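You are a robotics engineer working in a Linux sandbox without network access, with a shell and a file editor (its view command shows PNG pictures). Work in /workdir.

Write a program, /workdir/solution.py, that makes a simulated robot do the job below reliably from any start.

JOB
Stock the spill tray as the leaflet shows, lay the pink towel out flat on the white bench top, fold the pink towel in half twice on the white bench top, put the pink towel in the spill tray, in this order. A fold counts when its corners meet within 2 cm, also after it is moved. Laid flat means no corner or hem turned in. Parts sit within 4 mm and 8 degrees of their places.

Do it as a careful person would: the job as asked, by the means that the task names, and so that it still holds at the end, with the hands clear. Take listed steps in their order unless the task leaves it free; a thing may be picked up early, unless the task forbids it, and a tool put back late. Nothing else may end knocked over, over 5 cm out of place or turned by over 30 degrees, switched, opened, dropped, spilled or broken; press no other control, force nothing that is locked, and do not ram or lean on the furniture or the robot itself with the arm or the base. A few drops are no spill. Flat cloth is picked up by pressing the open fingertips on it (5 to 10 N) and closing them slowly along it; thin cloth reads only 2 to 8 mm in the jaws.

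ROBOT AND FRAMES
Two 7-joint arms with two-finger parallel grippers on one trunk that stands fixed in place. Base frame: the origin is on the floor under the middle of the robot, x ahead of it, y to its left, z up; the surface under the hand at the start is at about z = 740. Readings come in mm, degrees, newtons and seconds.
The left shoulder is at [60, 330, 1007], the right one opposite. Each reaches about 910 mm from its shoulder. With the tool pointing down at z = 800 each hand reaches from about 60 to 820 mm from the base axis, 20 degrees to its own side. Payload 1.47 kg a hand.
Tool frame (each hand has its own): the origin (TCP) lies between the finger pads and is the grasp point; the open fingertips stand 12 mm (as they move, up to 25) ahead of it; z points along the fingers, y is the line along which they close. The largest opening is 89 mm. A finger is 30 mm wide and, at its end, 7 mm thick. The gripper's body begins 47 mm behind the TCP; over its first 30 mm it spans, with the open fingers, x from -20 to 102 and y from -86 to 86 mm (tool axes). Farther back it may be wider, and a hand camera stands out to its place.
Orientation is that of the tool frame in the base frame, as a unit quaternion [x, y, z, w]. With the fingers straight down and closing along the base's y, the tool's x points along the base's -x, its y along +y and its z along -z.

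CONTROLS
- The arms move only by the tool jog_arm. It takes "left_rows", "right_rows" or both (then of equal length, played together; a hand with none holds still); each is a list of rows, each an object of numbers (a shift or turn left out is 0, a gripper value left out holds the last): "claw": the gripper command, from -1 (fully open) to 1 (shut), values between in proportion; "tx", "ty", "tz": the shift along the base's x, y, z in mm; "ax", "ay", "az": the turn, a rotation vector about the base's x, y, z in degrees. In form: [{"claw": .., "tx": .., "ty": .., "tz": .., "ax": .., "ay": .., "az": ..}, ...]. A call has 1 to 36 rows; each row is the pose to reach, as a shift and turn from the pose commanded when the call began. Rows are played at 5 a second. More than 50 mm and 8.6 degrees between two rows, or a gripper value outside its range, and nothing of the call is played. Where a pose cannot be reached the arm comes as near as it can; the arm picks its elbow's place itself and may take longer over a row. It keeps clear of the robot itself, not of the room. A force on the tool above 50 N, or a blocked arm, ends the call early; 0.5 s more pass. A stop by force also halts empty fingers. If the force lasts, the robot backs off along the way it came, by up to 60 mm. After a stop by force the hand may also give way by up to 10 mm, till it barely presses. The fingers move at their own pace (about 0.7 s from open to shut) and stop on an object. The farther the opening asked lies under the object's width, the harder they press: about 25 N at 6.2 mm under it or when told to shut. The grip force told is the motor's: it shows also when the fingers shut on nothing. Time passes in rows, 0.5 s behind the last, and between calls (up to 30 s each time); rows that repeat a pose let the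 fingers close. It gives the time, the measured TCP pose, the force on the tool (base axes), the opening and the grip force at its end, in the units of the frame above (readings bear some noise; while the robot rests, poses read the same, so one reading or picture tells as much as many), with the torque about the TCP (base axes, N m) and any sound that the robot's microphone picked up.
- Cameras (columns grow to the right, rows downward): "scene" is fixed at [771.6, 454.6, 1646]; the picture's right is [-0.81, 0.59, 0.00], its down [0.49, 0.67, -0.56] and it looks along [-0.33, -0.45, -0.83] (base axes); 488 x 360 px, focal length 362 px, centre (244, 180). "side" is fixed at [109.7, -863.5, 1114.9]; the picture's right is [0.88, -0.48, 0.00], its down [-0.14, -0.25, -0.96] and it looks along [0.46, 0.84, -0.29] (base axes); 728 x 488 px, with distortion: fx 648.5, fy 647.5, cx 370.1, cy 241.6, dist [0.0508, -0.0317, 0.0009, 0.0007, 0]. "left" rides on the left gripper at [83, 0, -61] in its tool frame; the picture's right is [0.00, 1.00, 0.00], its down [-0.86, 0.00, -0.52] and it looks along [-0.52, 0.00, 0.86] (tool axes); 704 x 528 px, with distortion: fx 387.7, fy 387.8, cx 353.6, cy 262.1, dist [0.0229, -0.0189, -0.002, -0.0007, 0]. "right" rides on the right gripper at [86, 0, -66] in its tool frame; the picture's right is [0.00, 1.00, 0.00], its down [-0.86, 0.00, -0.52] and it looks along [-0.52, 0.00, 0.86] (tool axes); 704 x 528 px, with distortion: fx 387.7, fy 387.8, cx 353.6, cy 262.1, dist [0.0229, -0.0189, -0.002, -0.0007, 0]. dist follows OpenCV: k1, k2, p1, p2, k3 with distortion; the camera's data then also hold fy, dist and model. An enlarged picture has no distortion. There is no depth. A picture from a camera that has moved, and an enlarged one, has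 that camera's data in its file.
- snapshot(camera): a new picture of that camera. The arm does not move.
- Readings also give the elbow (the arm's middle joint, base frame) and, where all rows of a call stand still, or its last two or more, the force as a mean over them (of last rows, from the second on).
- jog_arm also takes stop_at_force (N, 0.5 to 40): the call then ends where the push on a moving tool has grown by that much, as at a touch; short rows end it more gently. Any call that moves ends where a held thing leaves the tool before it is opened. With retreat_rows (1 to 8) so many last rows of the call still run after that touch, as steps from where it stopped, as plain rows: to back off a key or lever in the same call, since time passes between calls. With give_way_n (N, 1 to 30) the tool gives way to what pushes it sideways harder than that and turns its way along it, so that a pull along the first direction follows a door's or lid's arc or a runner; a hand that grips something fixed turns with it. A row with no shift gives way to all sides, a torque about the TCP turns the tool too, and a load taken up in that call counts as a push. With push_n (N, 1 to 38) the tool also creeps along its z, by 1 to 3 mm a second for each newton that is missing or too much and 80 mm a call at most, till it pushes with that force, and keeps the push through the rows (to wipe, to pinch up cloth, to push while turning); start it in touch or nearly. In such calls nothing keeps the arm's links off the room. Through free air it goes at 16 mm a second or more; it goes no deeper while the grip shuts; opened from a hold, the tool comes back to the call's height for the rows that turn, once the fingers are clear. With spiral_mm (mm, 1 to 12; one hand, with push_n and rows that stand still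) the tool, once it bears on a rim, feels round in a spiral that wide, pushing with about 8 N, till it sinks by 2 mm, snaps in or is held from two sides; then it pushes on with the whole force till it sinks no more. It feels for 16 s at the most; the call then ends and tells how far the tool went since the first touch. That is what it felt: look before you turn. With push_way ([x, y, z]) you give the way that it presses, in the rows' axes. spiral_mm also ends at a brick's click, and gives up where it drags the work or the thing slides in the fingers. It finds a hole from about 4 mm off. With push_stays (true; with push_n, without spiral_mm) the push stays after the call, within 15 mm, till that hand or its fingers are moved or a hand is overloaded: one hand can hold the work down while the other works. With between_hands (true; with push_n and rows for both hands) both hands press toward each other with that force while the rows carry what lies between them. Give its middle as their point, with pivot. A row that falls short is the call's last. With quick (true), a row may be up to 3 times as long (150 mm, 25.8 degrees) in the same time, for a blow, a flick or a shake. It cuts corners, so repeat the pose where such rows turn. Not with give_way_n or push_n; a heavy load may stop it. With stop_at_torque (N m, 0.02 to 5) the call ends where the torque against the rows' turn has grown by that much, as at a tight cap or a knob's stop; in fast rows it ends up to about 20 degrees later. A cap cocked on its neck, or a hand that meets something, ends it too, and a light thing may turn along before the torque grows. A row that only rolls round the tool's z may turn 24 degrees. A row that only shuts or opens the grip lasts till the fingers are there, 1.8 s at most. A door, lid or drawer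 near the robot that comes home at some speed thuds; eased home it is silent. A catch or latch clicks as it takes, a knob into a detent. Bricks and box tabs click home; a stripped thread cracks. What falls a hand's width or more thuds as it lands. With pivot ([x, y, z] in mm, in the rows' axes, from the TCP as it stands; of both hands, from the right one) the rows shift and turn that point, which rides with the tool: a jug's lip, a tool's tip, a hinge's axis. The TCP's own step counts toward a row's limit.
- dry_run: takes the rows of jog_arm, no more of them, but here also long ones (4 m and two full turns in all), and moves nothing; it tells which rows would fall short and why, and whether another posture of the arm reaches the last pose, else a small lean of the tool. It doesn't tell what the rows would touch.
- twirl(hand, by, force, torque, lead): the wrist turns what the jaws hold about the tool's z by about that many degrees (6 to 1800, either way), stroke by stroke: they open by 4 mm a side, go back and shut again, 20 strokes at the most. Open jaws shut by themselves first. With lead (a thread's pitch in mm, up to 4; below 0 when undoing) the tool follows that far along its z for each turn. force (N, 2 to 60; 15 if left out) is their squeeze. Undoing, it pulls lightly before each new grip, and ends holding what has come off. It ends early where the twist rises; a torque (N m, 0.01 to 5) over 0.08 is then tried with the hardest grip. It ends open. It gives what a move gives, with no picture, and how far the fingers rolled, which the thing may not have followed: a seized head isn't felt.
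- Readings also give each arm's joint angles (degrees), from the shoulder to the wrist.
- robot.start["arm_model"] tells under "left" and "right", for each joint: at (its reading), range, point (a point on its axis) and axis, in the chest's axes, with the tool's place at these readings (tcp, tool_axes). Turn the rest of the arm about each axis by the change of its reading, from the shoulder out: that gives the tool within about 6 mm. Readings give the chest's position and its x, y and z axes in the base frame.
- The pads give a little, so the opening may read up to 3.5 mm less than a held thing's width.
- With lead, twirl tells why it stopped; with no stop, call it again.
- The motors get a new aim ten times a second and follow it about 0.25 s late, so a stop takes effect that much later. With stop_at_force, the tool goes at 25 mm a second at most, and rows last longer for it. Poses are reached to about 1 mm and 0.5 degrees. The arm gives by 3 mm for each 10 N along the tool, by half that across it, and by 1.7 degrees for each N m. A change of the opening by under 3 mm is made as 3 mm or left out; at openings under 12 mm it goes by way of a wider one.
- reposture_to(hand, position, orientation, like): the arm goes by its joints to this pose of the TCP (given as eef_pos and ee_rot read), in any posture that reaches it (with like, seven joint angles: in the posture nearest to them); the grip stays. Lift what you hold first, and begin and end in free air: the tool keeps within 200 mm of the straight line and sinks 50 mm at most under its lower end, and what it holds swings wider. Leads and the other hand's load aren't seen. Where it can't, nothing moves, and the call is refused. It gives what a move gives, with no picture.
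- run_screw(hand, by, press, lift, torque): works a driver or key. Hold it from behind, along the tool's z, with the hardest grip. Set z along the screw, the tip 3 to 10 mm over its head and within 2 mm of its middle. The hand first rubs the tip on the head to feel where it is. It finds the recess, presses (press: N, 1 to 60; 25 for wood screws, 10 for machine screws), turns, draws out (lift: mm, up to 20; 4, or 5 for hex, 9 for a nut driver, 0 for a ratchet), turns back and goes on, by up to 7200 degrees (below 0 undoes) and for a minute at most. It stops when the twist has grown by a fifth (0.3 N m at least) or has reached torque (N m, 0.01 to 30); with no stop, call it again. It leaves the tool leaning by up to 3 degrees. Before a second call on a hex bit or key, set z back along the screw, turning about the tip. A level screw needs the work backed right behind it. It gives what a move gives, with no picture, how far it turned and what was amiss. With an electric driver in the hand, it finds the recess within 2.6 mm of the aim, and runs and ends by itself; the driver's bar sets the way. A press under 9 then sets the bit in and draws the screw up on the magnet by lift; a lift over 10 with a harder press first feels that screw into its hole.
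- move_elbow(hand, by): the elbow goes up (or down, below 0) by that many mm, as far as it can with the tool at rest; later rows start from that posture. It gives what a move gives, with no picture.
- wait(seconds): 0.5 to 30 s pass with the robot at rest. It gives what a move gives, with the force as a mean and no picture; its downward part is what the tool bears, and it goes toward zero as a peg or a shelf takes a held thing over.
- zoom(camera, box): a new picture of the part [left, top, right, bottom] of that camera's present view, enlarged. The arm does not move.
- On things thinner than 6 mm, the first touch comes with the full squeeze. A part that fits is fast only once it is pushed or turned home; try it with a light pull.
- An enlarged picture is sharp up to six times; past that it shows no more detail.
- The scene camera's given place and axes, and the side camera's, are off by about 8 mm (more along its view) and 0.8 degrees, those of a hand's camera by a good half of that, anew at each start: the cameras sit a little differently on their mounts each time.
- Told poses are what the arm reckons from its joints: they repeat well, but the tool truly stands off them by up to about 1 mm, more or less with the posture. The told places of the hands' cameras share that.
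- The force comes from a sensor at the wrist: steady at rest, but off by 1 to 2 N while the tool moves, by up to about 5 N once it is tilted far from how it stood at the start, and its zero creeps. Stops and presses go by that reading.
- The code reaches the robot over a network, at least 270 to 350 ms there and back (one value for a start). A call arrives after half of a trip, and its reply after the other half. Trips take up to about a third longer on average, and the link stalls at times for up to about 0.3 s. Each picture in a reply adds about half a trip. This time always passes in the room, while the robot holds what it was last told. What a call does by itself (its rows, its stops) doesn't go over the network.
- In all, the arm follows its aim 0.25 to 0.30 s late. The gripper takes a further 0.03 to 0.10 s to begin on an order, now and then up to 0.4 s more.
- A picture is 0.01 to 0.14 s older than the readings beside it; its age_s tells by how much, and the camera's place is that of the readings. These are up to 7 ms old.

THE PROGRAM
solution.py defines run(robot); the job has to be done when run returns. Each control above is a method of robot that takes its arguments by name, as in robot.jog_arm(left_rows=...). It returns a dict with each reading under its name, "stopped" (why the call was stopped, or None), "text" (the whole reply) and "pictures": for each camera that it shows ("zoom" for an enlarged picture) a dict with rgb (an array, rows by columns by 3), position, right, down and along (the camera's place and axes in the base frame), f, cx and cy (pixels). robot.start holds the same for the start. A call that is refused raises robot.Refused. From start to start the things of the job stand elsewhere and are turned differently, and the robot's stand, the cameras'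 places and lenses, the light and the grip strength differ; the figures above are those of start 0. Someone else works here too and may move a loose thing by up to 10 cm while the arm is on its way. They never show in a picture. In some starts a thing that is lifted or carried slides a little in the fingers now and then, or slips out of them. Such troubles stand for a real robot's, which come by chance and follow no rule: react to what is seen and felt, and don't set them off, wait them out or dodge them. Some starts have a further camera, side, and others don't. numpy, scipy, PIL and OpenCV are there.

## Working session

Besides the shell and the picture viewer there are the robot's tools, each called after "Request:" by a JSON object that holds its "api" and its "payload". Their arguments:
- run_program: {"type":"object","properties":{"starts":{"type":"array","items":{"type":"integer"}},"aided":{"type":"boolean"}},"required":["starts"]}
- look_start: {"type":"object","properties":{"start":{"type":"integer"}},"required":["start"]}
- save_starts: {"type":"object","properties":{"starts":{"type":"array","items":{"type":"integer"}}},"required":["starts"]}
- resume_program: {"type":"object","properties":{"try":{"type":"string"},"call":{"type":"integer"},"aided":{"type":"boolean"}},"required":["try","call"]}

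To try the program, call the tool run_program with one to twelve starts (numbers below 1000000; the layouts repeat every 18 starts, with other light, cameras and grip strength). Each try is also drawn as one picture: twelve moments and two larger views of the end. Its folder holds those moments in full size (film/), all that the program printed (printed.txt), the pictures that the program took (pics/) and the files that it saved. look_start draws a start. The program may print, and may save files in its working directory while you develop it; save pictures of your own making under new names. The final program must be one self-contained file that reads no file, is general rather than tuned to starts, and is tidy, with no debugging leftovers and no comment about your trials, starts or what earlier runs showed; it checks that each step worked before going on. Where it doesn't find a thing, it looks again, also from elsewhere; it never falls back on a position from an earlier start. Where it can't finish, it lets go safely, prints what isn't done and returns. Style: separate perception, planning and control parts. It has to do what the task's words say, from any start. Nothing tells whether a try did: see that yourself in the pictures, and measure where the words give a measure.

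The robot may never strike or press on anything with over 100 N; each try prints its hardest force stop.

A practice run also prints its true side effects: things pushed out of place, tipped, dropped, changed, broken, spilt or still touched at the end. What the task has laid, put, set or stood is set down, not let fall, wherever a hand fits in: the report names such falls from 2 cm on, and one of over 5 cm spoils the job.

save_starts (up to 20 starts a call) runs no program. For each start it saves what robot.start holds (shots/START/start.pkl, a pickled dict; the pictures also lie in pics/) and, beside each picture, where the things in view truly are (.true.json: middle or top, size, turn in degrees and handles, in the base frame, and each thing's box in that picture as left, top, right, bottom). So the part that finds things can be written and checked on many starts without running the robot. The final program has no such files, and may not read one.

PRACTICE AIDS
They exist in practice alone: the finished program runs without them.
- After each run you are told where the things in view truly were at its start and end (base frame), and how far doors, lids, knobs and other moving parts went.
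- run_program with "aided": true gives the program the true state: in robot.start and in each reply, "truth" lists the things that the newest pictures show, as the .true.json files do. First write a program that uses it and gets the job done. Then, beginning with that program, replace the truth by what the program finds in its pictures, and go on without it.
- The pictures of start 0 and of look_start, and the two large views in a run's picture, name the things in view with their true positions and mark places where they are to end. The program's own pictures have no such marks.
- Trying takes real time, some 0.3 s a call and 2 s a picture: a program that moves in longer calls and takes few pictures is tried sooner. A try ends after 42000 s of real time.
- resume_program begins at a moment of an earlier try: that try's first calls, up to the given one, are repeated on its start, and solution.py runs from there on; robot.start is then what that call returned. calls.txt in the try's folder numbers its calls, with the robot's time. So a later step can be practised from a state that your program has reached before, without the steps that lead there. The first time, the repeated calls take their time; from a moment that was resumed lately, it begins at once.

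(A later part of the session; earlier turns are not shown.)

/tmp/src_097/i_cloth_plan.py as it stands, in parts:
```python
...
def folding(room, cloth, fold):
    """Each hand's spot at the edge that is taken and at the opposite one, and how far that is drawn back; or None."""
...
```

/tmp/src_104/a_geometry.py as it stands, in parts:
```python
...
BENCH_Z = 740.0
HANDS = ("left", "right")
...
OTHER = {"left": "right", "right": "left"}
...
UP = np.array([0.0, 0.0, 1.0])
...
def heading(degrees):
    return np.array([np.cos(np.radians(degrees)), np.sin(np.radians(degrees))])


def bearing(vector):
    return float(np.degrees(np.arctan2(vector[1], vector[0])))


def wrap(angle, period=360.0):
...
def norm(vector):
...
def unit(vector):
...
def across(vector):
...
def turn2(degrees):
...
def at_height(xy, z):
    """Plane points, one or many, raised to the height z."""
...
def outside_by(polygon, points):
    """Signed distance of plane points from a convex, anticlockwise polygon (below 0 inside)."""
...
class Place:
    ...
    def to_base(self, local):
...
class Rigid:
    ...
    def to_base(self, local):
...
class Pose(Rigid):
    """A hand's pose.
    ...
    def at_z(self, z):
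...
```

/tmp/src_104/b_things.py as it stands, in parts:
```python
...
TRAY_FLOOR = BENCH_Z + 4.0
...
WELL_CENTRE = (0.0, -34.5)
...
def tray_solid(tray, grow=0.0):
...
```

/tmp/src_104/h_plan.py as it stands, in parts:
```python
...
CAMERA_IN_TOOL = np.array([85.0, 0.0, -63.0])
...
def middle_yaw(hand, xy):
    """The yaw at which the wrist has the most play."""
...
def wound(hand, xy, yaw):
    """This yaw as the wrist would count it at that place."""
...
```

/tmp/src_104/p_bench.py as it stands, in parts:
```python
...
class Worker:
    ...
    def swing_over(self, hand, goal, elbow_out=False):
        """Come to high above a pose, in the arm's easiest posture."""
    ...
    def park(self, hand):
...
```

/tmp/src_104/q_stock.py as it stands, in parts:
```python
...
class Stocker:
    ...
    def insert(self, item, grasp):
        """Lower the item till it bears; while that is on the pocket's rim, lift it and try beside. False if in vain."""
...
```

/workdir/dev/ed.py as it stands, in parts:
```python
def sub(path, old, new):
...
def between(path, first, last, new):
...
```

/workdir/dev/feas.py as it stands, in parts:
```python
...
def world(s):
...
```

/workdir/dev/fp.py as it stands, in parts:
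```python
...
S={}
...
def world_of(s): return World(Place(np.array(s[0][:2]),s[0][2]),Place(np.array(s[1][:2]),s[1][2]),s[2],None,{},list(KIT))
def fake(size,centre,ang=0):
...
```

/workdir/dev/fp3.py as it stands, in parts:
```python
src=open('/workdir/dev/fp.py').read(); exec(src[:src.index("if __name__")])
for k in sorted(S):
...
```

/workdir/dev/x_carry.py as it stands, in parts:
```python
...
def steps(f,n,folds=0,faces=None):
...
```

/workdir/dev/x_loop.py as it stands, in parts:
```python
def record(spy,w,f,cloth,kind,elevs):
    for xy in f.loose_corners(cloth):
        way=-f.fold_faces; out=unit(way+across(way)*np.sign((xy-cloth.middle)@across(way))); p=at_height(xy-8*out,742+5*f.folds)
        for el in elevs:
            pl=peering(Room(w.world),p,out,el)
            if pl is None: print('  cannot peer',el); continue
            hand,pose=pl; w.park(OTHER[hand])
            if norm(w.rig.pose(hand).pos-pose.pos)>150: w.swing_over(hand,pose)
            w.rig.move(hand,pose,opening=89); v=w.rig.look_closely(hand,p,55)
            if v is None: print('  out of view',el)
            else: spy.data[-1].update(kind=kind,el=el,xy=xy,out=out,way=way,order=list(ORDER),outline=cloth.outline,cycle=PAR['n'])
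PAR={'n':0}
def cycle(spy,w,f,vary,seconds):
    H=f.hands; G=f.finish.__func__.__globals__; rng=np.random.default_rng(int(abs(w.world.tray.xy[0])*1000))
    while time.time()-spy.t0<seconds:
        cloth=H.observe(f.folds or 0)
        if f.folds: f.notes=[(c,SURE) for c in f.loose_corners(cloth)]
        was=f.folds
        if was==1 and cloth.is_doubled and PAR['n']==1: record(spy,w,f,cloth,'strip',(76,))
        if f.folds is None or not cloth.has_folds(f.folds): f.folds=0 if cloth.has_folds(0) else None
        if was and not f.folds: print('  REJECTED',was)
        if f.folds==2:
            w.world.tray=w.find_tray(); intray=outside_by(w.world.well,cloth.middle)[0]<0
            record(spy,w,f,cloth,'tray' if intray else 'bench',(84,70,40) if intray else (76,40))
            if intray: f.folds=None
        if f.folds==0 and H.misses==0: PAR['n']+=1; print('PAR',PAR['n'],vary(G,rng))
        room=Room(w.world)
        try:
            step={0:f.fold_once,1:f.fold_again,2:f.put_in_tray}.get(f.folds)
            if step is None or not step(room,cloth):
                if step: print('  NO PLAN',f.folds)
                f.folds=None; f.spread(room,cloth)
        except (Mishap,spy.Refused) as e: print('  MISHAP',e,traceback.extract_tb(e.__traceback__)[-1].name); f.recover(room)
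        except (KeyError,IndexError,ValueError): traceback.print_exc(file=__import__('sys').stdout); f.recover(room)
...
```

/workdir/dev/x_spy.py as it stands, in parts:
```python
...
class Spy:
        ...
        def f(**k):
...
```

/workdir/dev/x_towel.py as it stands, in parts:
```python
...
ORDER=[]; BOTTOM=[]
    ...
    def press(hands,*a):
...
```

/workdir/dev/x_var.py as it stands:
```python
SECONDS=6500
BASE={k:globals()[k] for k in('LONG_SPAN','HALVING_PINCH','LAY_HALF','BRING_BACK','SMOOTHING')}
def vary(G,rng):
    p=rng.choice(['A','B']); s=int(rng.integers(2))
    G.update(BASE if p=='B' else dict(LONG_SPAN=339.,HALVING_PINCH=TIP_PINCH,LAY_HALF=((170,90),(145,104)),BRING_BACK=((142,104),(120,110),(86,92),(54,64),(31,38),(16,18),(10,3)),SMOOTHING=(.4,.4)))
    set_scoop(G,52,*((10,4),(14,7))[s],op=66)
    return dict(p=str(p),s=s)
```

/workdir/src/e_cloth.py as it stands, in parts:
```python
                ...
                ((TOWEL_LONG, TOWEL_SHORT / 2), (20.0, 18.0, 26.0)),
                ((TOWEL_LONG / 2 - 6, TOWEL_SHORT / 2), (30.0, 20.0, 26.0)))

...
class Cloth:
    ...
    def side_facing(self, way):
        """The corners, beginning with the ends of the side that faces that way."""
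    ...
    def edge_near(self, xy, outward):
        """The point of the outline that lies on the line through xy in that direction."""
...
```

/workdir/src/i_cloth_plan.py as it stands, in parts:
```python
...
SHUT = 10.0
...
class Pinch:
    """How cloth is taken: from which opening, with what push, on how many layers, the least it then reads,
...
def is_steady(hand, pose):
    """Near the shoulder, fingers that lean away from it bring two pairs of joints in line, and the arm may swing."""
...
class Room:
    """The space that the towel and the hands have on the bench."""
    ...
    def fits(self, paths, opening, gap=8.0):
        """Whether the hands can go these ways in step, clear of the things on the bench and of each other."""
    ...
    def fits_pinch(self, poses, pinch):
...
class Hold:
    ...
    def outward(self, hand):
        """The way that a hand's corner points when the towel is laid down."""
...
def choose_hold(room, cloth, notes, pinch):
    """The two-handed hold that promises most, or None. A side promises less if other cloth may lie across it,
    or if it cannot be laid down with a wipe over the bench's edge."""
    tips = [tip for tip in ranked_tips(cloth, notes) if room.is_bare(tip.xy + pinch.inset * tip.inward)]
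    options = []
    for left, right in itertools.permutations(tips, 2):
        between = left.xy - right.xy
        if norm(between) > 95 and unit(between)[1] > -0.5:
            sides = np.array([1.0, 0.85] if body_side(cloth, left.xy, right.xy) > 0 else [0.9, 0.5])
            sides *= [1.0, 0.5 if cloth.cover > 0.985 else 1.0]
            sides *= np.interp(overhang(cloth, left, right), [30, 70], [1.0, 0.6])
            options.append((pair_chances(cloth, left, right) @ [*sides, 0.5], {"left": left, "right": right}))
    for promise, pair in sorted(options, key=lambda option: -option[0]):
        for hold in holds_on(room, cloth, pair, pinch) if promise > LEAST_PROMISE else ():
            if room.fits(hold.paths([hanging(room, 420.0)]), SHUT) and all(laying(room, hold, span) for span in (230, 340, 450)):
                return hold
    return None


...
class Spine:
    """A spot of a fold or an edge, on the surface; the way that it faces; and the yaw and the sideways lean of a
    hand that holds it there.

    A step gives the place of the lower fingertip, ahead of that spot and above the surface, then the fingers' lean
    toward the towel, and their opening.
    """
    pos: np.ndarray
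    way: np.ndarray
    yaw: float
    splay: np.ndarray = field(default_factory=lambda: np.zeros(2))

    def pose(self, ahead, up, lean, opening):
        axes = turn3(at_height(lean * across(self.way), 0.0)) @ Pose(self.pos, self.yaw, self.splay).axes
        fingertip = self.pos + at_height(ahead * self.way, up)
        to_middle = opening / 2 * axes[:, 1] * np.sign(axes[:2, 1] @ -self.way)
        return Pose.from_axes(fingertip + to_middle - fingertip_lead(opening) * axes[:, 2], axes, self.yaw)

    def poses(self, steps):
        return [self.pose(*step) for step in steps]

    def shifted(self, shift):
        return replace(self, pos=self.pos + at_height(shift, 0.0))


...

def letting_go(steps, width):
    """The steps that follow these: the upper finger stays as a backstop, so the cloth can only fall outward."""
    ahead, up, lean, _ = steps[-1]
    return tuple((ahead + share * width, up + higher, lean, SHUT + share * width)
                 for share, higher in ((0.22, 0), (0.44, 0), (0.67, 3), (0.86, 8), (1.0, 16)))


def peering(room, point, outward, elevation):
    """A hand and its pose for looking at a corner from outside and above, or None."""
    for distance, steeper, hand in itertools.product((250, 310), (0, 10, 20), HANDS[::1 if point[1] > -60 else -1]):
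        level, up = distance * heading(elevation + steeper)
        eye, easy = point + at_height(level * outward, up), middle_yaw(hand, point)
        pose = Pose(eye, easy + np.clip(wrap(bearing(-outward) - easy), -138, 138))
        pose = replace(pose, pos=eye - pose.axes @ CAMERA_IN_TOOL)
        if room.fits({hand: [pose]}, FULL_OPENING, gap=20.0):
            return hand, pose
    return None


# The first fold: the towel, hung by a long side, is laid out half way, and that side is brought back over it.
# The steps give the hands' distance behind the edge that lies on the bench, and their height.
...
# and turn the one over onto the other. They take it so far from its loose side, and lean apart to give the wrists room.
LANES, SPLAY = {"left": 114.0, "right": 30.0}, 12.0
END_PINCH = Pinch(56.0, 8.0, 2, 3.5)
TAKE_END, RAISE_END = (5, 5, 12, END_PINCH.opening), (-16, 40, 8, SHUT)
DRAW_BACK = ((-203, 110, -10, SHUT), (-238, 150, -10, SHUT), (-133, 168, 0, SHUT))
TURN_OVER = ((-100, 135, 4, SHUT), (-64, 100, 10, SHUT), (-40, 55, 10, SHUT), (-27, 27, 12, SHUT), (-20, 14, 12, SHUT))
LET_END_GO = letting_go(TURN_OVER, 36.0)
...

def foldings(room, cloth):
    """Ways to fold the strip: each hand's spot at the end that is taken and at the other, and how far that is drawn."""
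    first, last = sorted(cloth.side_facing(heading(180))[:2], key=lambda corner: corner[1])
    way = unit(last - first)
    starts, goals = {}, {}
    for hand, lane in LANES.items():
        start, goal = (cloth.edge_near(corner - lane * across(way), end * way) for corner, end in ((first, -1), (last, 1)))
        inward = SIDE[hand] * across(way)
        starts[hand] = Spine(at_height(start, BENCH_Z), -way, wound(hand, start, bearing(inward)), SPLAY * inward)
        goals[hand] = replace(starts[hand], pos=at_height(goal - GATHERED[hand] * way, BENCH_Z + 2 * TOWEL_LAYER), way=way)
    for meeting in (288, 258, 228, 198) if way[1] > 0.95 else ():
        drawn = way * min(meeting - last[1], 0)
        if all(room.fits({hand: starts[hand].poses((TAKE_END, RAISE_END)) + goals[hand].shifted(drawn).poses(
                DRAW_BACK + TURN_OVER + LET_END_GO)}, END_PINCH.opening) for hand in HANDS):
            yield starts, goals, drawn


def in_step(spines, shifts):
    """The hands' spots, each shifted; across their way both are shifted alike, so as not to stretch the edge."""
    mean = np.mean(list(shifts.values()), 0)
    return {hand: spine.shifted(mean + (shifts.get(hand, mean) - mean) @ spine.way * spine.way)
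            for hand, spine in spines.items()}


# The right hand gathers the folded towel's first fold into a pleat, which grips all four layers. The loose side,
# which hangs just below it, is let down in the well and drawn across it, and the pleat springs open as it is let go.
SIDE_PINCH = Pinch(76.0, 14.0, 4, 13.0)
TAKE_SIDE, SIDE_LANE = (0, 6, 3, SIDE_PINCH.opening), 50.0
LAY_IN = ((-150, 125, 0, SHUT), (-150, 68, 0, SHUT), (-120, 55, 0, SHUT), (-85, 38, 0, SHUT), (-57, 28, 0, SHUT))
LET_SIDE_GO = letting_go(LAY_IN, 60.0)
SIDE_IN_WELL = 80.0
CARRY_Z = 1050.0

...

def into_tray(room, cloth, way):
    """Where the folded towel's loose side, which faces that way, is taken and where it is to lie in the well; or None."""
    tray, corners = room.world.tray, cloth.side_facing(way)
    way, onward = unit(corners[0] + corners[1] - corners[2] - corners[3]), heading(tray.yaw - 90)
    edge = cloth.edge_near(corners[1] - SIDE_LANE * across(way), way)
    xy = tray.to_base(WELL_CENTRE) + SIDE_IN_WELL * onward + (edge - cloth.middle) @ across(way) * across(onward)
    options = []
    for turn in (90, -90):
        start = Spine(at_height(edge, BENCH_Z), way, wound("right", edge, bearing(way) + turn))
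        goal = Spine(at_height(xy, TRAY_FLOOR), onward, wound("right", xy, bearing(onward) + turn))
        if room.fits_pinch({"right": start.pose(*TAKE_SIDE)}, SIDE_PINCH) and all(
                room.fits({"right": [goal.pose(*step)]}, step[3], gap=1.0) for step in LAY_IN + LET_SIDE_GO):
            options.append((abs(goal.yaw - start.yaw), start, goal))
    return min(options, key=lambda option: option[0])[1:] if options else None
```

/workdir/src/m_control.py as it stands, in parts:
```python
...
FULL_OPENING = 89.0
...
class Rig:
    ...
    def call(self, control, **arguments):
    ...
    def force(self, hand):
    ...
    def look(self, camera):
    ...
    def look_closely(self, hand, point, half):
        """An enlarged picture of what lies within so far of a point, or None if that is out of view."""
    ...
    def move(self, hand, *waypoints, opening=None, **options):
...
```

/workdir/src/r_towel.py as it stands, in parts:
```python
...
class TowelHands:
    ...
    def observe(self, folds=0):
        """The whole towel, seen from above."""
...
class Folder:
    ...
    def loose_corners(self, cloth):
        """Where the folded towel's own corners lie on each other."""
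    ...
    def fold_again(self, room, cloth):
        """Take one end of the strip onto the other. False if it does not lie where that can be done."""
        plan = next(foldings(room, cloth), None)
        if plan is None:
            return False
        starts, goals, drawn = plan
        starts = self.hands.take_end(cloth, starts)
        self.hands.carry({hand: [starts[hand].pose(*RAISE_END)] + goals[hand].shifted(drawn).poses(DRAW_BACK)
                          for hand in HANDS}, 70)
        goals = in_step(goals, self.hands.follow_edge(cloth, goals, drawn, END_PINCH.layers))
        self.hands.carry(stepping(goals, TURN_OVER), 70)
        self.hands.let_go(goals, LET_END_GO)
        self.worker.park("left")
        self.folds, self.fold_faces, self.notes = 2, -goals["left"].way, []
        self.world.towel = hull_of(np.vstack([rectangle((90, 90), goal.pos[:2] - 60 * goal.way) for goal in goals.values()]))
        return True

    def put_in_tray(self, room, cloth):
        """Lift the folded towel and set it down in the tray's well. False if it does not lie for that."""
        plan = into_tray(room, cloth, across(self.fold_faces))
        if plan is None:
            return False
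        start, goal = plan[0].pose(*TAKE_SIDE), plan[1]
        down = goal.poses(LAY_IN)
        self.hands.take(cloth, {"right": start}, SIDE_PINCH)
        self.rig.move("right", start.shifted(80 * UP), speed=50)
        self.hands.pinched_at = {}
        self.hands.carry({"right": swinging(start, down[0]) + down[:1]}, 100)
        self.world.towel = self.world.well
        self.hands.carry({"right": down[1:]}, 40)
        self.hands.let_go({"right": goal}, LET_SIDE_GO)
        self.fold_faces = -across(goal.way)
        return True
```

View /workdir/view/a.png

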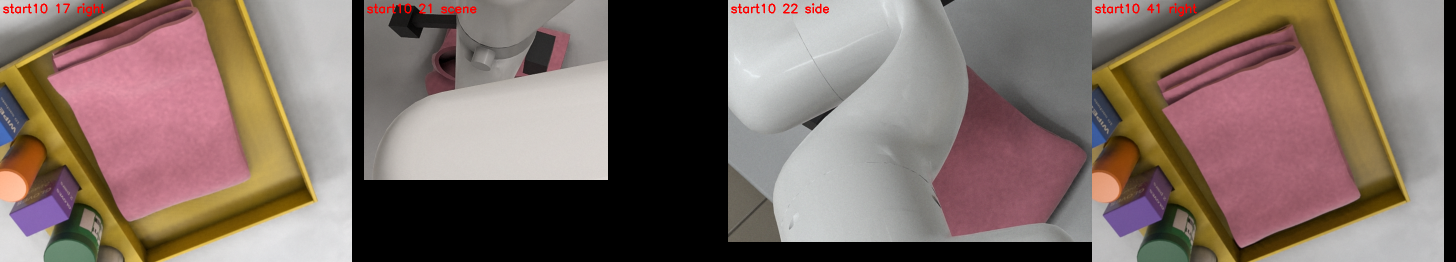

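```bash
cd /workdir && python3 - <<'EOF'
import sys; sys.path.insert(0,'/workdir/dev')
from ed import *
p='src/i_cloth_plan.py'
between(p,"# The right hand gathers the folded towel's first fold","CARRY_Z =",'''# The right hand gathers the folded towel's open end into a pleat, which keeps its four corners together. The hanging
# fold is let down at one end of the well, and the fingers lean outward, so that the pleat springs open before it lands.
STACK_PINCH = Pinch(66.0, 14.0, 4, 12.5)
TAKE_STACK, STACK_LANE = (2, 6, 5, STACK_PINCH.opening), 55.0
LAY_IN = ((-186, 170, 0, SHUT), (-186, 113, 0, SHUT), (-146, 99, -10, SHUT), (-106, 72, -24, SHUT), (-72, 46, -36, SHUT),
          (-57, 34, -36, SHUT))
LET_STACK_GO = letting_go(LAY_IN, 66.0)
END_IN_WELL = 85.0
''')
between(p,'def letting_go','def peering','''def letting_go(steps, width):
    """The steps that follow these: the inner finger stays as a backstop, so the cloth can only fall outward."""
    ahead, up, lean, _ = steps[-1]
    out, rise = width * heading(max(-lean, 0))
    return tuple((ahead + share * out, up + share * rise + higher, lean, SHUT + share * width)
                 for share, higher in ((0.22, 0), (0.44, 0), (0.67, 3), (0.86, 8), (1.0, 16)))


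''')
sub(p,'place of the lower fingertip','place of the outer fingertip')
sub(p,'(288, 258, 228, 198)','(258, 228, 198)')
s=open('/workdir/'+p).read(); i=s.index('def into_tray')
open('/workdir/'+p,'w').write(s[:i]+'''def into_tray(room, cloth, way):
    """Where the folded towel's open end, which faces that way, is taken and where it is to lie in the well; or None.
    Its corners are best seen there if they lie away from the rack."""
    tray, corners = room.world.tray, cloth.side_facing(way)
    way = unit(corners[0] + corners[1] - corners[2] - corners[3])
    edge = cloth.edge_near(corners[1] - STACK_LANE * across(way), way)
    for onward, turn in itertools.product((-heading(tray.yaw), heading(tray.yaw)), (90, -90)):
        aside = (edge - cloth.middle) @ across(way) - 10
        xy = tray.to_base(WELL_CENTRE) + END_IN_WELL * onward + aside * across(onward)
        start = Spine(at_height(edge, BENCH_Z), way, wound("right", edge, bearing(way) + turn))
        goal = Spine(at_height(xy, TRAY_FLOOR), onward, wound("right", xy, bearing(onward) + turn))
        if room.fits_pinch({"right": start.pose(*TAKE_STACK)}, STACK_PINCH) and all(
                room.fits({"right": [goal.pose(*step)]}, step[3], gap=2.0) for step in LAY_IN + LET_STACK_GO):
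            return start, goal
    return None
''')
p='src/r_towel.py'
sub(p,'into_tray(room, cloth, across(self.fold_faces))','into_tray(room, cloth, -self.fold_faces)')
sub(p,'TAKE_SIDE','TAKE_STACK'); sub(p,'SIDE_PINCH','STACK_PINCH'); sub(p,'LET_SIDE_GO','LET_STACK_GO'); sub(p,'self.fold_faces = -across(goal.way)','self.fold_faces = -goal.way')
EOF
cat dev/fp3.py
```

```text
src=open('/workdir/dev/fp.py').read(); exec(src[:src.index("if __name__")])
for k in sorted(S):
    room=Room(world_of(S[k])); out=[]
    for ang in (-12,-6,0,6,12):
        cl=fake((137,376),(437-ang*.7,215-ang*2),ang); res=''
        for st,go,dr in foldings(room,cl):
            way=go['left'].way; end=np.array([437-ang*.7,215-ang*2])+188*way+dr
            pk=fake((137,183),end-91*way,ang); p=into_tray(room,pk,-way)
            res+='-' if p is None else '%+d'%round((p[1].pos[:2]-room.world.tray.to_base(WELL_CENTRE))@across(p[1].way))
            if p: res+='@%d'%end[1]; break
        out.append(res or 'none')
    print('%2d'%k,*out)
```

```bash
cd /workdir && cat > dev/fp3.py <<'EOF'
src=open('/workdir/dev/fp.py').read(); exec(src[:src.index("if __name__")])
for k in sorted(S):
    room=Room(world_of(S[k])); out=[]
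    for ang in (-10,-5,0,5,10):
        cl=fake((137,376),(455-ang*.7,215-ang*2),ang); res=''
        for st,go,dr in foldings(room,cl):
            way=go['left'].way; end=np.array([455-ang*.7,215-ang*2])+188*way+dr
            pk=fake((137,183),end-91*way,ang); p=into_tray(room,pk,way)
            res+='-' if p is None else 'WR'[int(p[1].way@heading(room.world.tray.yaw)>0)]
            if p: res+='@%d'%end[1]; break
        out.append(res or 'none')
    print('%2d'%k,*out,round(room.world.tray.yaw),round(tray_solid(room.world.tray)[:,1].max()))
EOF
time python3 dev/fp3.py
```

```text
 0 -W@219 -W@222 -W@228 -W@234 -W@242 -81 -157
 1 -W@219 -W@222 -W@228 -W@234 -W@242 16 -108
 2 -W@219 -W@222 -W@228 -W@234 -W@242 54 -90
 3 -W@219 -W@222 -W@228 -W@234 -W@242 -91 -227
 4 -W@219 -W@222 -W@228 -W@234 -W@242 -179 -62
 5 -W@219 -W@222 -W@228 -W@234 -W@242 38 -220
 6 -W@219 -W@222 -W@228 -W@234 -W@242 113 -82
 7 -W@219 -W@222 -W@228 -W@234 -W@242 117 -199
 8 -W@219 -W@222 -W@228 -W@234 -W@242 -27 -328
 9 -W@219 -W@222 -W@228 -W@234 -W@242 1 -174
10 -W@219 -W@222 -W@228 -W@234 -W@242 26 -226
11 -W@219 -W@222 -W@228 -W@234 -W@242 -169 -245
12 -W@219 -W@222 -W@228 -W@234 -W@242 -4 -306
13 -W@219 -W@222 -W@228 -W@234 -W@242 -130 -177
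14 -W@219 -W@222 -W@228 -W@234 -W@242 -137 -74
15 -W@219 -W@222 -W@228 -W@234 -W@242 -130 -150
16 -W@219 -W@222 -W@228 -W@234 -W@242 -165 -104
17 -W@219 -W@222 -W@228 -W@234 -W@242 -85 -126
real	0m4.799s
user	0m4.788s
sys	0m0.096s
```

```bash
cd /workdir && python3 - <<'EOF'
import sys; sys.path.insert(0,'/workdir/dev')
from ed import *
p='src/i_cloth_plan.py'
sub(p,'''def foldings(room, cloth):
    """Ways to fold the strip: each hand's spot at the end that is taken and at the other, and how far that is drawn."""''','''def folding(room, cloth):
    """Each hand's spot at the strip's end that is taken and at the other, and how far that is drawn; or None."""''')
between(p,"    for meeting in (258","def in_step",'''    drawn = way * min(MEETING_Y - last[1], 0)
    paths = {hand: starts[hand].poses((TAKE_END, RAISE_END))
             + goals[hand].shifted(drawn).poses(DRAW_BACK + TURN_OVER + LET_END_GO) for hand in HANDS}
    fit = way[1] > 0.95 and all(room.fits({hand: path}, END_PINCH.opening) for hand, path in paths.items())
    return (starts, goals, drawn) if fit else None


''')
sub(p,'LANES, SPLAY = {"left": 114.0, "right": 30.0}, 12.0','LANES, SPLAY, MEETING_Y = {"left": 114.0, "right": 30.0}, 12.0, 220.0')
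sub('src/r_towel.py','next(foldings(room, cloth), None)','folding(room, cloth)')
sub('dev/fp3.py','in foldings(room,cl)','in filter(None,[folding(room,cl)])')
EOF
python3 dev/fp3.py | awk '{print $2,$3,$4,$5,$6}' | sort | uniq -c; cat dev/peers.py; python3 dev/peers.py 6 0.45 "e['el']==40" 101_start60 101_start61 101_start62 101_start63
```

```text
     18 W@211 W@214 W@220 W@226 W@234
"""peers.py cols scale filter runs: recorded close views with the true corners marked"""
import sys,glob;sys.path.insert(0,'/workdir/dev');sys.path.insert(0,'/workdir')
from montage import *
G={}; exec(''.join(open(f).read() for f in sorted(glob.glob('/workdir/src/*.py'))),G)
ims=[]
for run in sorted(r for p in sys.argv[4:] for r in glob.glob('/workdir/runs/'+p)):
    for e in pickle.load(open(run+'/data.pkl','rb')):
        if 'kind' in e and eval(sys.argv[3],dict(e)):
            v=G['View'](e['pic'],e['white'],e['mount']); im=e['pic']['rgb'][...,::-1].copy()
            t=[t for t in e['truth'] if t['name']=='pink towel']
            if t:
                c=np.array(t[0]['own_corners'])[e['order']]
                for k,p in enumerate(v.project(c)):
                    p=tuple(int(x) for x in p); cv2.circle(im,p,2,(255,0,0),-1); cv2.putText(im,str(k+1),(p[0]+5,p[1]),0,0.6,(255,0,0),1)
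            im=im[100:430,180:520].copy(); cv2.putText(im,f"{run[-2:]} {e['tag']} {e['kind']}{e['el']}",(5,25),0,0.8,(0,0,255),2); ims.append(im)
print(len(ims),ims[0].shape)
cv2.imwrite('/workdir/view/a.png',mont(ims,int(sys.argv[1]),float(sys.argv[2])))Traceback (most recent call last):
  File "/workdir/dev/peers.py", line 8, in <module>
    if 'kind' in e and eval(sys.argv[3],dict(e)):
                       ~~~~^^^^^^^^^^^^^^^^^^^^^
  File "<string>", line 1, in <module>
NameError: name 'e' is not defined. Did you mean: 'el'?
```

View /workdir/view/a.png

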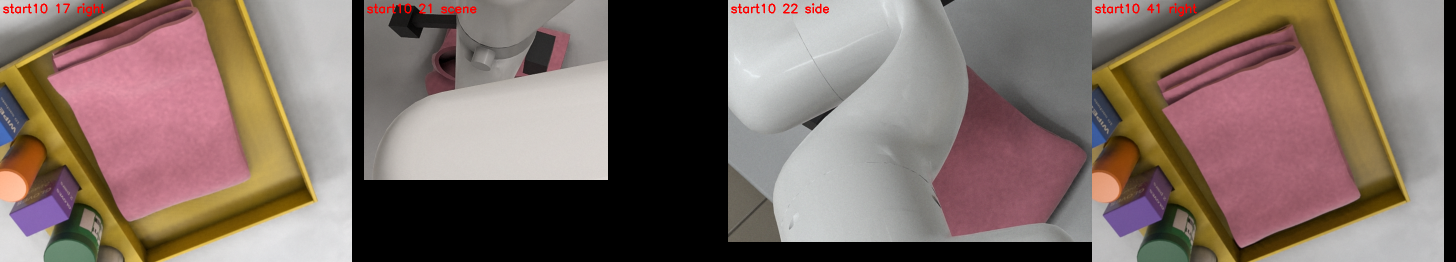

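```bash
cd /workdir && python3 dev/peers.py 5 0.8 "el==40" 101_start60 101_start61 101_start62 101_start63 101_start64
```

```text
7 (330, 340, 3)
```

View /workdir/view/a.png

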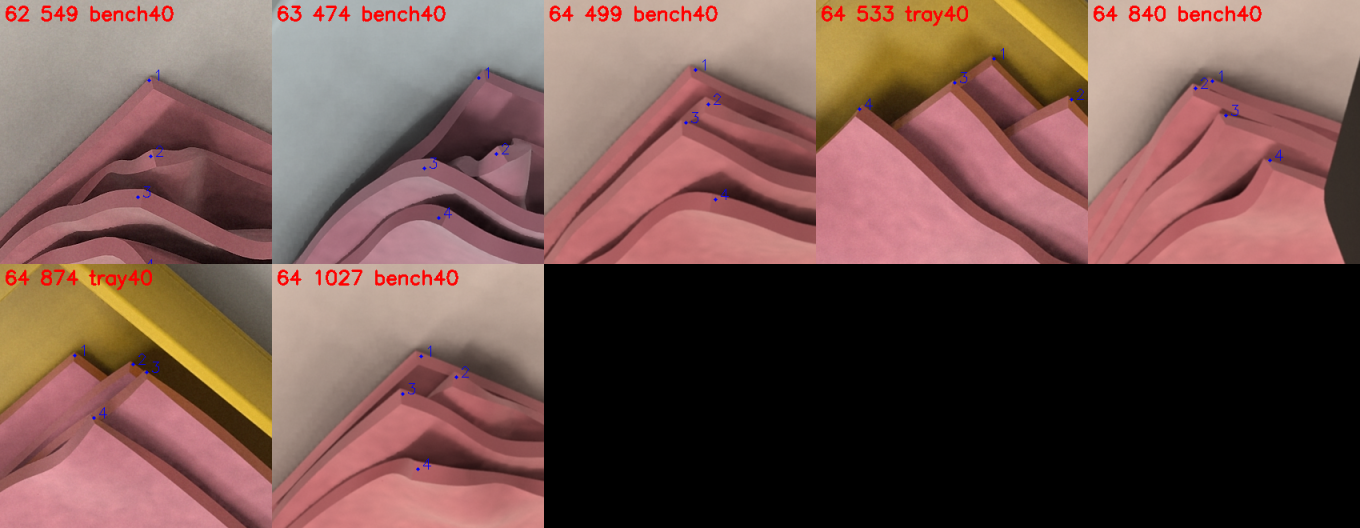

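```bash
cd /workdir && sed -n 1,43p src/h_plan.py; sed -n 57,102p src/h_plan.py; sed -n 125,200p src/h_plan.py; sed -n 194,234p src/a_geometry.py
```

```text
# ======================================================================================
# Planning: what is where, reach and clearance
# ======================================================================================

SHOULDER = {hand: np.array([60.0, 330.0 * SIDE[hand], 1007.0]) for hand in HANDS}
ARM_SPAN = (150.0, 634.0)
WRIST_BEHIND_TCP, WRIST_OFFSET = 247.0, 76.0
CAMERA_IN_TOOL = np.array([85.0, 0.0, -63.0])
HIGH_Z = 1100.0
ROOM_TO_SLIDE = 30.0


@dataclass
class World:
    """What is known of the things on the bench."""
    tray: Place = None
    leaflet: Place = None
    front_x: float = None
    towel: np.ndarray = None
    loose: dict = field(default_factory=dict)
    stocked: list = field(default_factory=list)

    @property
    def well(self):
        return self.tray.to_base(rectangle(WELL_SIZE, WELL_CENTRE))

    def pocket(self, item):
        """The item's pose when it is seated."""
        return Frame(self.tray.to_base([item.pocket_x, POCKET_Y, TRAY_FLOOR]), turn3(self.tray.yaw * UP))

    def stocked_solids(self):
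        return [self.pocket(item).to_base(item_solid(item)) for item in self.stocked]

    def solids(self, but=(), towel=True, tray=True):
        found = [frame.to_base(item_solid(item)) for item, frame in self.loose.items() if item not in but]
        found += self.stocked_solids() + [self.leaflet.to_base(leaflet_solid())]
        if tray:
            found += tray_parts(self.tray)
        if towel and self.towel is not None:
            found.append(prism(self.towel, BENCH_Z, BENCH_Z + 60))
        return found

class Obstacles:
    def __init__(self, solids):
        self.faces = [np.unique(ConvexHull(solid).equations.round(4), axis=0) for solid in solids]

    def gap(self, points):
        """The least distance from these points to any obstacle, or a little less."""
        points = np.reshape(points, (-1, 3))
        return min((float((points @ f[:, :3].T + f[:, 3]).max(1).min()) for f in self.faces), default=np.inf)


class Relief:
    """How high a point has to be, over each spot of the bench, to keep a margin from all that stands there."""

    def __init__(self, solids, margin=18.0):
        self.grid = LevelMap((-200, -1100), (1300, 1100), margin / 3)
        self.tops = np.full(self.grid.points.shape[:2], BENCH_Z + margin)
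        disc = cv2.getStructuringElement(cv2.MORPH_ELLIPSE, (7, 7))
        for solid in solids:
            near = cv2.dilate(self.grid.fill(hull_of(solid[:, :2])).astype(np.uint8), disc) > 0
            faces = ConvexHull(solid).equations
            faces = faces[faces[:, 2] > 0.1]
            tops = ((margin - faces[:, 3] - self.grid.points[near] @ faces[:, :2].T) / faces[:, 2]).min(1)
            self.tops[near] = np.maximum(self.tops[near], tops)

    def lift(self, points):
        """How far these points have to rise, all together, to be clear."""
        cells = np.clip(np.round(self.grid.to_cells(points)).astype(int), 0, np.array(self.tops.shape[::-1]) - 1)
        return float((self.tops[cells[..., 1], cells[..., 0]] - points[..., 2]).max())


def block(xs, ys, zs, spacing=15.0):
    axes = [np.linspace(low, high, int(np.ceil(abs(high - low) / spacing)) + 1) for low, high in (xs, ys, zs)]
    return np.stack(np.meshgrid(*axes), -1).reshape(-1, 3)


def hand_points(opening):
    """Points that fill a hand, in its tool frame."""
    half = opening / 2
    parts = [block((-20, 20), (-half - 42, half + 42), (-77, -47)), block((60, 104), (-24, 24), (-85, -47)),
             block((-65, 65), (-65, 65), (-300, -90), 33.0)]
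    for side in (-1, 1):
        parts.append(block((-15, 15), (side * half, side * (half + 11)), (-20, fingertip_lead(opening))))
        parts.append(block((-15, 15), (side * half, side * (half + 26)), (-47, -25)))
    return np.vstack(parts)


def route(hand, start, goal, world, opening, load=None, but=()):
    """Waypoints from one pose to another: up, across at the lowest clear height, and down.

    A load is kept high enough to slide in the fingers, over the bench, and round tall things if that is not far.
    """
    relief = Relief(world.solids(but))
    shares = np.linspace(0, 1, 41)
    turned = [start.toward(goal, share).axes for share in shares]
    offsets = np.array([hand_points(opening) @ axes.T for axes in turned])
    if load is not None:
        offsets = np.hstack([offsets, [load @ axes.T - ROOM_TO_SLIDE * UP for axes in turned]])
    way = (goal.pos - start.pos)[:2]
    best = (np.inf, None)
    for aside in (0,) if load is None else (0, 50, -50, 100, -100, 160, -160, 220, -220):
        via = start.toward(goal, 0.5).shifted(aside * across(unit(way)))
        track = np.array([np.interp(shares, [0, 0.5, 1], [start.pos[k], via.pos[k], goal.pos[k]]) for k in (0, 1)]).T
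        z = relief.lift(offsets + at_height(track, 0.0)[:, None])
        cost = 5 * z + np.hypot(norm(way), 2 * aside)
        if cost < best[0] and (aside == 0 or in_reach(hand, via.at_z(z)) and via.pos[0] > world.front_x + 50):
            best = (cost, [pose.at_z(max(z, pose.pos[2])) for pose in (start, via, goal)])
    return [drawn_in(hand, pose) for pose in best[1]] + [goal]


def drawn_in(hand, pose):
    """The pose, moved level toward the shoulder until the arm reaches it."""
    way = unit((SHOULDER[hand] - pose.pos)[:2])
    for shift in np.arange(0.0, 400.0, 5.0):
        if in_reach(hand, pose.shifted(shift * way)):
            return pose.shifted(shift * way)
    return pose


def viewing(hand, point, height, yaw, aside=0.0, slant=17.0):
    """A pose whose camera is that high over the point and has it in the clear part of its picture."""
    forward = heading(yaw)
    eye = np.asarray(point)[:2] - height * np.tan(np.radians(slant)) * forward + aside * across(forward)
    pos = at_height(eye + CAMERA_IN_TOOL[0] * forward, point[2] + height + CAMERA_IN_TOOL[2])
    return drawn_in(hand, Pose(pos, wound(hand, pos, yaw)))


def aiming(hand, pos, point, twist=0.0, slant=17.0):
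    """A pose at pos that leans toward a far point, to have it in the clear part of its picture."""
    way = np.asarray(point) - pos
    lean = max(np.degrees(np.arctan2(norm(way[:2]) + 60.0, 60.0 - way[2])) - slant, 0.0)
    return drawn_in(hand, Pose(np.array(pos, float), wound(hand, pos, bearing(way) + twist), lean * unit(way[:2])))


# ======================================================================================
# Planning: moving the items
# ======================================================================================

LOOK_BACK = 115.0
LEANS = (0, 10, -10, 18, -18, 26, -26, 34, 42)


@dataclass(frozen=True)
class Grasp:
    """A hand's pose on an item; held is the item's pose in the tool frame."""
    hand: str
    pose: Pose
    width: float
    held: Frame
    cost: float = 0.0

    @property
    def opening(self):
        return min(self.width + 34.0, 89.0)

    def backed_off(self, distance):
        return self.pose.shifted(-distance * self.pose.axes[:, 2])

    def pose_for(self, frame, near_yaw):
        """The hand's pose that brings the held item to this pose."""
        axes = frame.axes @ self.held.axes.T
        return Pose.from_axes(frame.pos - axes @ self.held.pos, axes, near_yaw)

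    def set_mount(self, mount):
        self.mount = np.array(mount, float)
        self.axes = self.told_axes @ turn3(mount[:3])
        self.position = self.told_position + self.told_axes @ mount[3:]

    def project(self, points):
        """Pixels of base points; points behind or far beside the camera land far outside the picture."""
        local = (np.asarray(points, float) - self.position) @ self.axes
        depth = np.maximum(local[..., 2], 1e-3)
        x, y = np.clip(local[..., 0] / depth, -20, 20), np.clip(local[..., 1] / depth, -20, 20)
        k1, k2, p1, p2, k3 = self.distortion
        r2 = np.minimum(x * x + y * y, 2.0)
        radial = 1 + r2 * (k1 + r2 * (k2 + r2 * k3))
        u = x * radial + 2 * p1 * x * y + p2 * (r2 + 2 * x * x)
        v = y * radial + 2 * p2 * x * y + p1 * (r2 + 2 * y * y)
        return np.stack([u, v], -1) * np.diag(self.matrix)[:2] + self.matrix[:2, 2]

    def rays(self, pixels):
        pixels = np.asarray(pixels, float)
        flat = cv2.undistortPoints(pixels.reshape(-1, 1, 2), self.matrix, self.distortion).reshape(pixels.shape)
        return at_height(flat, 1.0) @ self.axes.T

    def on_level(self, pixels, z):
        """Where the rays through these pixels meet the height z."""
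        rays = self.rays(pixels)
        return self.position + rays * ((z - self.position[2]) / np.minimum(rays[..., 2:], -1e-6))

    def shows(self, pixels, margin=2.0):
        rows, columns = self.rgb.shape[:2]
        return ((pixels[..., 0] >= margin) & (pixels[..., 0] <= columns - 1 - margin)
                & (pixels[..., 1] >= margin) & (pixels[..., 1] <= rows - 1 - margin))

    def pixel_size(self, point):
        """Millimetres that one pixel covers at this point."""
        return float((np.asarray(point) - self.position) @ self.axes[:, 2]) / self.matrix[0, 0]


def sample(image, pixels):
    """Image values between pixels, for an array of pixel places of shape (a, b, 2)."""
    return cv2.remap(image, pixels.astype(np.float32), None, cv2.INTER_LINEAR, borderMode=cv2.BORDER_CONSTANT)
```

```bash
cd /workdir && python3 - <<'EOF'
import sys; sys.path.insert(0,'/workdir/dev')
from ed import *
p='src/i_cloth_plan.py'
between(p,'def peering','# The first fold:','''def peering(room, hand, point, outward, elevation):
    """A hand's pose for looking at a point from that side and so steeply, or None."""
    for distance, most_slant in itertools.product((250, 310, 200), (38, 54)):
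        level, up = distance * heading(elevation)
        eye, slant = point + at_height(level * outward, up), (elevation - 90) * outward
        easy = middle_yaw(hand, eye)
        yaw = easy + np.clip(wrap(bearing(slant) - easy), -135, 135)
        pose = Pose(eye, yaw, slant - np.clip(slant @ heading(yaw), 12, most_slant) * heading(yaw))
        pose = replace(pose, pos=eye - pose.axes @ CAMERA_IN_TOOL)
        if pose.pos[2] > BENCH_Z + 55 and room.fits({hand: [pose]}, FULL_OPENING, gap=20.0):
            return pose
    return None


''')
sub('src/e_cloth.py','(30.0, 20.0, 26.0)','(36.0, 22.0, 30.0)')
EOF
cat > dev/fp6.py <<'EOF'
src=open('/workdir/dev/fp.py').read(); exec(src[:src.index("if __name__")])
V=((0,84),(40,62),(0,65),(-40,62),(-30,42),(0,47),(30,42),(20,27),(-20,27))
def row(room,hand,p,out):
    r=''
    for az,el in V:
        q=peering(room,hand,np.array(p,float),turn2(az)@unit(out),el)
        r+=' --' if q is None else '%3d'%norm(q.lean)+('' if is_steady(hand,q) else '!')
    return r
room=Room(world_of(S[4]))
for h,p,o in(('left',(390,220,755),(-1,1)),('right',(390,220,755),(-1,1)),('left',(395,403,750),(-1,1)),('left',(395,27,750),(-1,-1)),('right',(395,27,750),(-1,-1))): print(h,p,row(room,h,p,o))
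for k in sorted(S):
    room=Room(world_of(S[k])); T=room.world.tray; print(k,row(room,'right',T.to_base([-80,WELL_CENTRE[1]-55,758]),heading(T.yaw+225)))
EOF
python3 dev/fp6.py
```

```text
left (390, 220, 755)   6  8!  6!  0  9!  6! 24! -- 24!
right (390, 220, 755)   5  0  0  0  0  4  9 25 --
left (395, 403, 750)   5 12!  0  0  9  4 10!  8! 24
left (395, 27, 750)   6  0  0  0 10!  4  9 24 25!
right (395, 27, 750)   7  2 14!  0 10! 24! 12! 30! 25!
0   6  9!  0  0 10  4  9!  9! 25
1   6  0  0  6!  9!  5 10 25 25!
2   5  0  0  0 10  5 10 25 25
3   6  6  0  0  9  5  9!  9! 25
4   5!  0  0  0 10  5 10 25 25
5   6  0  0  0 10  5 10 25 25
6   5!  0  0  0 10 -- -- -- --
7   6  0  0  0  0  4 -- -- --
8   6  0  0 18! 19!  4 10 24 25!
9   6  0  0 14! 13!  5  9 24 25!
10   5  0  0  0 10  5 10 24 25
11   5!  0  0  0 10  4  9 25 24
12   6  0  0  2 10!  4  9 25 24!
13   6  0  0  0 10  4 10 25 25
14   5  0  0  0 10  5 10 25 25
15   6  0  0  0 10  5 10 25 25
16   5!  0  0  0  9  5 10 25 25
17   6  0  0  0  9  4 10! 25! 25
```

```bash
cd /workdir && python3 - <<'EOF'
import sys; sys.path.insert(0,'/workdir/dev')
from ed import *
p='src/i_cloth_plan.py'
sub(p,'itertools.product((250, 310, 200), (38, 54))','itertools.product((250, 310, 200), (38, 52, 62))')
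sub(p,'''        if pose.pos[2] > BENCH_Z + 55 and room.fits({hand: [pose]}, FULL_OPENING, gap=20.0):
            return pose
    return None
''','''        if pose.pos[2] > BENCH_Z + 55 and is_steady(hand, pose) and room.fits({hand: [pose]}, FULL_OPENING, gap=20.0):
            return pose
    return None


# Corners are looked at from these sides, counted from their diagonal, and this steeply.
SIGHTS = ((0, 84), (42, 62), (30, 42), (20, 28), (-20, 28), (0, 47), (-30, 42), (-42, 62), (0, 65))


def inspection(room, point, outward):
    """The hand that can look at a corner from the most sides, and its poses for that."""
    options = [(hand, [pose for side, elevation in SIGHTS
                       if (pose := peering(room, hand, point, turn2(side) @ outward, elevation))]) for hand in HANDS]
    return max(options, key=lambda option: len(option[1]) + 0.5 * (option[0] == "right"))
''')
between(p,'''    for onward, turn in itertools.product((-heading''','''        aside =''','''    options = []
    for end, turn in itertools.product((-1, 1), (90, -90)):
        onward = end * heading(tray.yaw)
''')
sub(p,'''            return start, goal
    return None
''','''            sights = inspection(room, at_height(xy + STACK_LANE * across(onward), TRAY_FLOOR), turn2(45) @ onward)[1]
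            options.append((len(sights) - 1.2 * end, start, goal))
    return max(options, key=lambda option: option[0])[1:] if options else None
''')
p='dev/x_loop.py'
between(p,'def record','PAR={','''def record(spy,w,f,cloth,kind):
    for xy in f.loose_corners(cloth) if f.folds==2 else cloth.side_facing(-f.fold_faces)[:2]:
        way=-f.fold_faces; out=unit(way+across(way)*np.sign((xy-cloth.middle)@across(way))); p=at_height(xy-10*out,742+6*f.folds+4*kind.startswith('tray'))
        hand,poses=inspection(Room(w.world),p,out); w.park(OTHER[hand]); w.swing_over(hand,poses[0]); n=0; PAR['s']=PAR.get('s',0)+1
        for pose in poses if f.folds==2 else poses[::2]:
            r=w.rig.move(hand,pose,opening=89); v=w.rig.look_closely(hand,p,50)
            if r: print('  peer move',r,hand,pose.pos.round(),round(pose.yaw),pose.lean.round())
            if v is not None: n+=1; spy.data.pop(-2); spy.data[-1].update(kind=kind,stack=PAR['s'],xy=xy,out=out,way=way,order=list(ORDER),outline=cloth.outline,cycle=PAR['n'],hand=hand)
        print('  [%d] recorded'%spy.n,kind,hand,n,len(poses)); w.rise(hand)
def rubs(spy,w,f,rng,n,random):
    rig=w.rig; way=-f.fold_faces; A=np.array([way,across(way)]).T; first=True
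    for _ in range(n):
        c=corners(spy)[ORDER]; push=float(rng.choice([2,4,8,14])); inset=float(rng.choice([30,45]))
        v=c[0,:2]-c[1:,:2].mean(0) if push<3 else c[:3,:2].mean(0)-c[3,:2]
        v=14*(heading(bearing(way)+90*rng.integers(4)) if random else unit(v)); xy=c[3,:2]-inset*unit(way+across(way))
        if np.abs(c[:,:2]-c[0,:2]).max()>45 or outside_by(w.world.well,np.array([xy,xy+v])).max()>-22: print('  no rub'); return
        yaw=min((wound('right',xy,bearing(way)+t) for t in(-45,135)),key=lambda y:abs(y-middle_yaw('right',xy)))
        p=Pose(at_height(xy,744+32+25),yaw)
        if not Room(w.world).fits({'right':[p.at_z(778),p.at_z(778).shifted(v)]},0.,gap=3): print('  no room to rub'); return
        if first: w.swing_over('right',p); first=False
        rig.move('right',p.shifted(40*UP),p,opening=0,speed=150); z0=rig.force('right')[2]; pn=max(push+z0,1)
        rig.press(['right'],[0]*14,pn); h=rig.pose('right').pos[2]-769
        rig.call('jog_arm',push_n=pn,right_rows=[dict(tx=float(v[0]*s),ty=float(v[1]*s)) for s in np.linspace(0,1,9)[1:]]); F=rig.force('right')
        rig.move('right',rig.pose('right').shifted(60*UP),speed=60); rig.look('right'); d=corners(spy)[ORDER]
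        print('  RUB',dict(push=push,inset=inset,z0=round(float(z0),1),h=round(h),F=round(float(F[2]),1),v=(v@A).round().tolist(),before=((c[:,:2]-c[0,:2])@A).round().tolist(),moved=((d-c)[:,:2]@A).round().tolist(),z=[(x[:,2]-747).tolist() for x in(c,d)]))
''')
sub(p,"        if was==1 and cloth.is_doubled and PAR['n']==1: record(spy,w,f,cloth,'strip',(76,))","        if was==1 and cloth.is_doubled and H.misses==0: record(spy,w,f,cloth,'strip'); cloth=H.observe(1)")
sub(p,"""            record(spy,w,f,cloth,'tray' if intray else 'bench',(84,70,40) if intray else (76,40))
            if intray: f.folds=None""","""            if H.misses==0: record(spy,w,f,cloth,'tray' if intray else 'bench')
            if intray:
                rubs(spy,w,f,rng,3,False); cloth=H.observe(2); record(spy,w,f,cloth,'tray2'); rubs(spy,w,f,rng,3,True); cloth=H.observe(2); f.folds=None""")
open('/workdir/dev/x_var.py','w').write("SECONDS=7200\ndef vary(G,rng): return dict(p='A',s=0)\n")
EOF
python3 dev/fp3.py | awk '{print $2,$3,$4,$5,$6}' | sort | uniq -c; sed -i 's/^V=.*/V=SIGHTS/' dev/fp6.py; python3 dev/fp6.py | head -12
dev/t1.sh "slide(spy,w,f,(0,-60)); record(spy,w,f,H.observe(2),'bench')" "record(spy,w,f,c,'tray'); rubs(spy,w,f,np.random.default_rng(1),3,False)"; dev/build.sh dev/x_spy.py dev/x_towel.py dev/x_carry.py dev/x_var.py dev/x_loop.py dev/x_res.py
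```

```text
      1 R@211 R@214 R@220 R@226 R@234
     17 W@211 W@214 W@220 W@226 W@234
left (390, 220, 755)   6  5 -- --  0  3  0  0 --
right (390, 220, 755)   5  0  9 24 --  4  0  0  0
left (395, 403, 750)   5 --  0  0 23  4  9  0  0
left (395, 27, 750)   6  0  9 24 10  4  0  0  0
right (395, 27, 750)   7  1  3 --  0 --  0  0 --
0   6 --  0  0 24  4 10  0  0
1   6  0 10 24  0  5  0 --  0
2   5  0 10 24 24  5 10  0  0
3   6  6  0  0 24  5  9  0  0
4  --  0 10 24 24  5 10  0  0
5   6  0 10 24 24  5 10  0  0
6  --  0 -- -- -- -- 10  0  0
3037 solution.py
```

Request:
{"api": "resume_program", "payload": {"try": "098_start10", "call": 385, "aided": true}}

```text
start 10: the program ran to its end; ended at 1075 s after 107 calls; force stops 0; side effects: none; picture: runs/128_start10/film.png
truly, at the start (base frame, mm): spill tray middle [552.0, -402.0, 756.0], turned 26.0 degrees; disinfectant bottle middle [763.0, 202.0, 796.0], turned -31.0 degrees; absorbent shaker middle [660.0, 171.0, 785.0], turned 12.0 degrees; glove pack middle [433.0, 369.0, 782.0], turned -27.0 degrees; waste bag roll middle [824.0, 286.0, 787.0], turned -118.0 degrees; wipe pack middle [688.0, 39.0, 777.0], turned -21.0 degrees; pink towel middle [449.0, -66.0, 760.0], its own corners [[476.0, -41.0, 743.0], [507.0, -177.0, 743.0], [361.0, -170.0, 743.0], [433.0, -14.0, 794.0]], 32% lying open; white bench top top [678.0, -130.0, 740.0], turned -90.0 degrees; spill tray top [566.0, -433.0, 744.0], turned 26.0 degrees
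truly, at the end (base frame, mm): spill tray middle [551.0, -402.0, 756.0], turned 26.0 degrees; disinfectant bottle middle [423.0, -354.0, 800.0], turned -64.0 degrees; absorbent shaker middle [472.0, -332.0, 789.0], turned -24.0 degrees; glove pack middle [517.0, -309.0, 786.0], turned -154.0 degrees; waste bag roll middle [554.0, -291.0, 791.0], turned -152.0 degrees; wipe pack middle [596.0, -272.0, 781.0], turned -65.0 degrees; pink towel middle [558.0, -430.0, 756.0], its own corners [[504.0, -521.0, 747.0], [498.0, -521.0, 769.0], [486.0, -520.0, 756.0], [484.0, -520.0, 747.0]], 26% lying open; white bench top top [678.0, -130.0, 740.0], turned -90.0 degrees; spill tray top [566.0, -433.0, 744.0], turned 26.0 degrees; leaflet middle [870.0, -298.0, 873.0], turned -95.0 degrees
```

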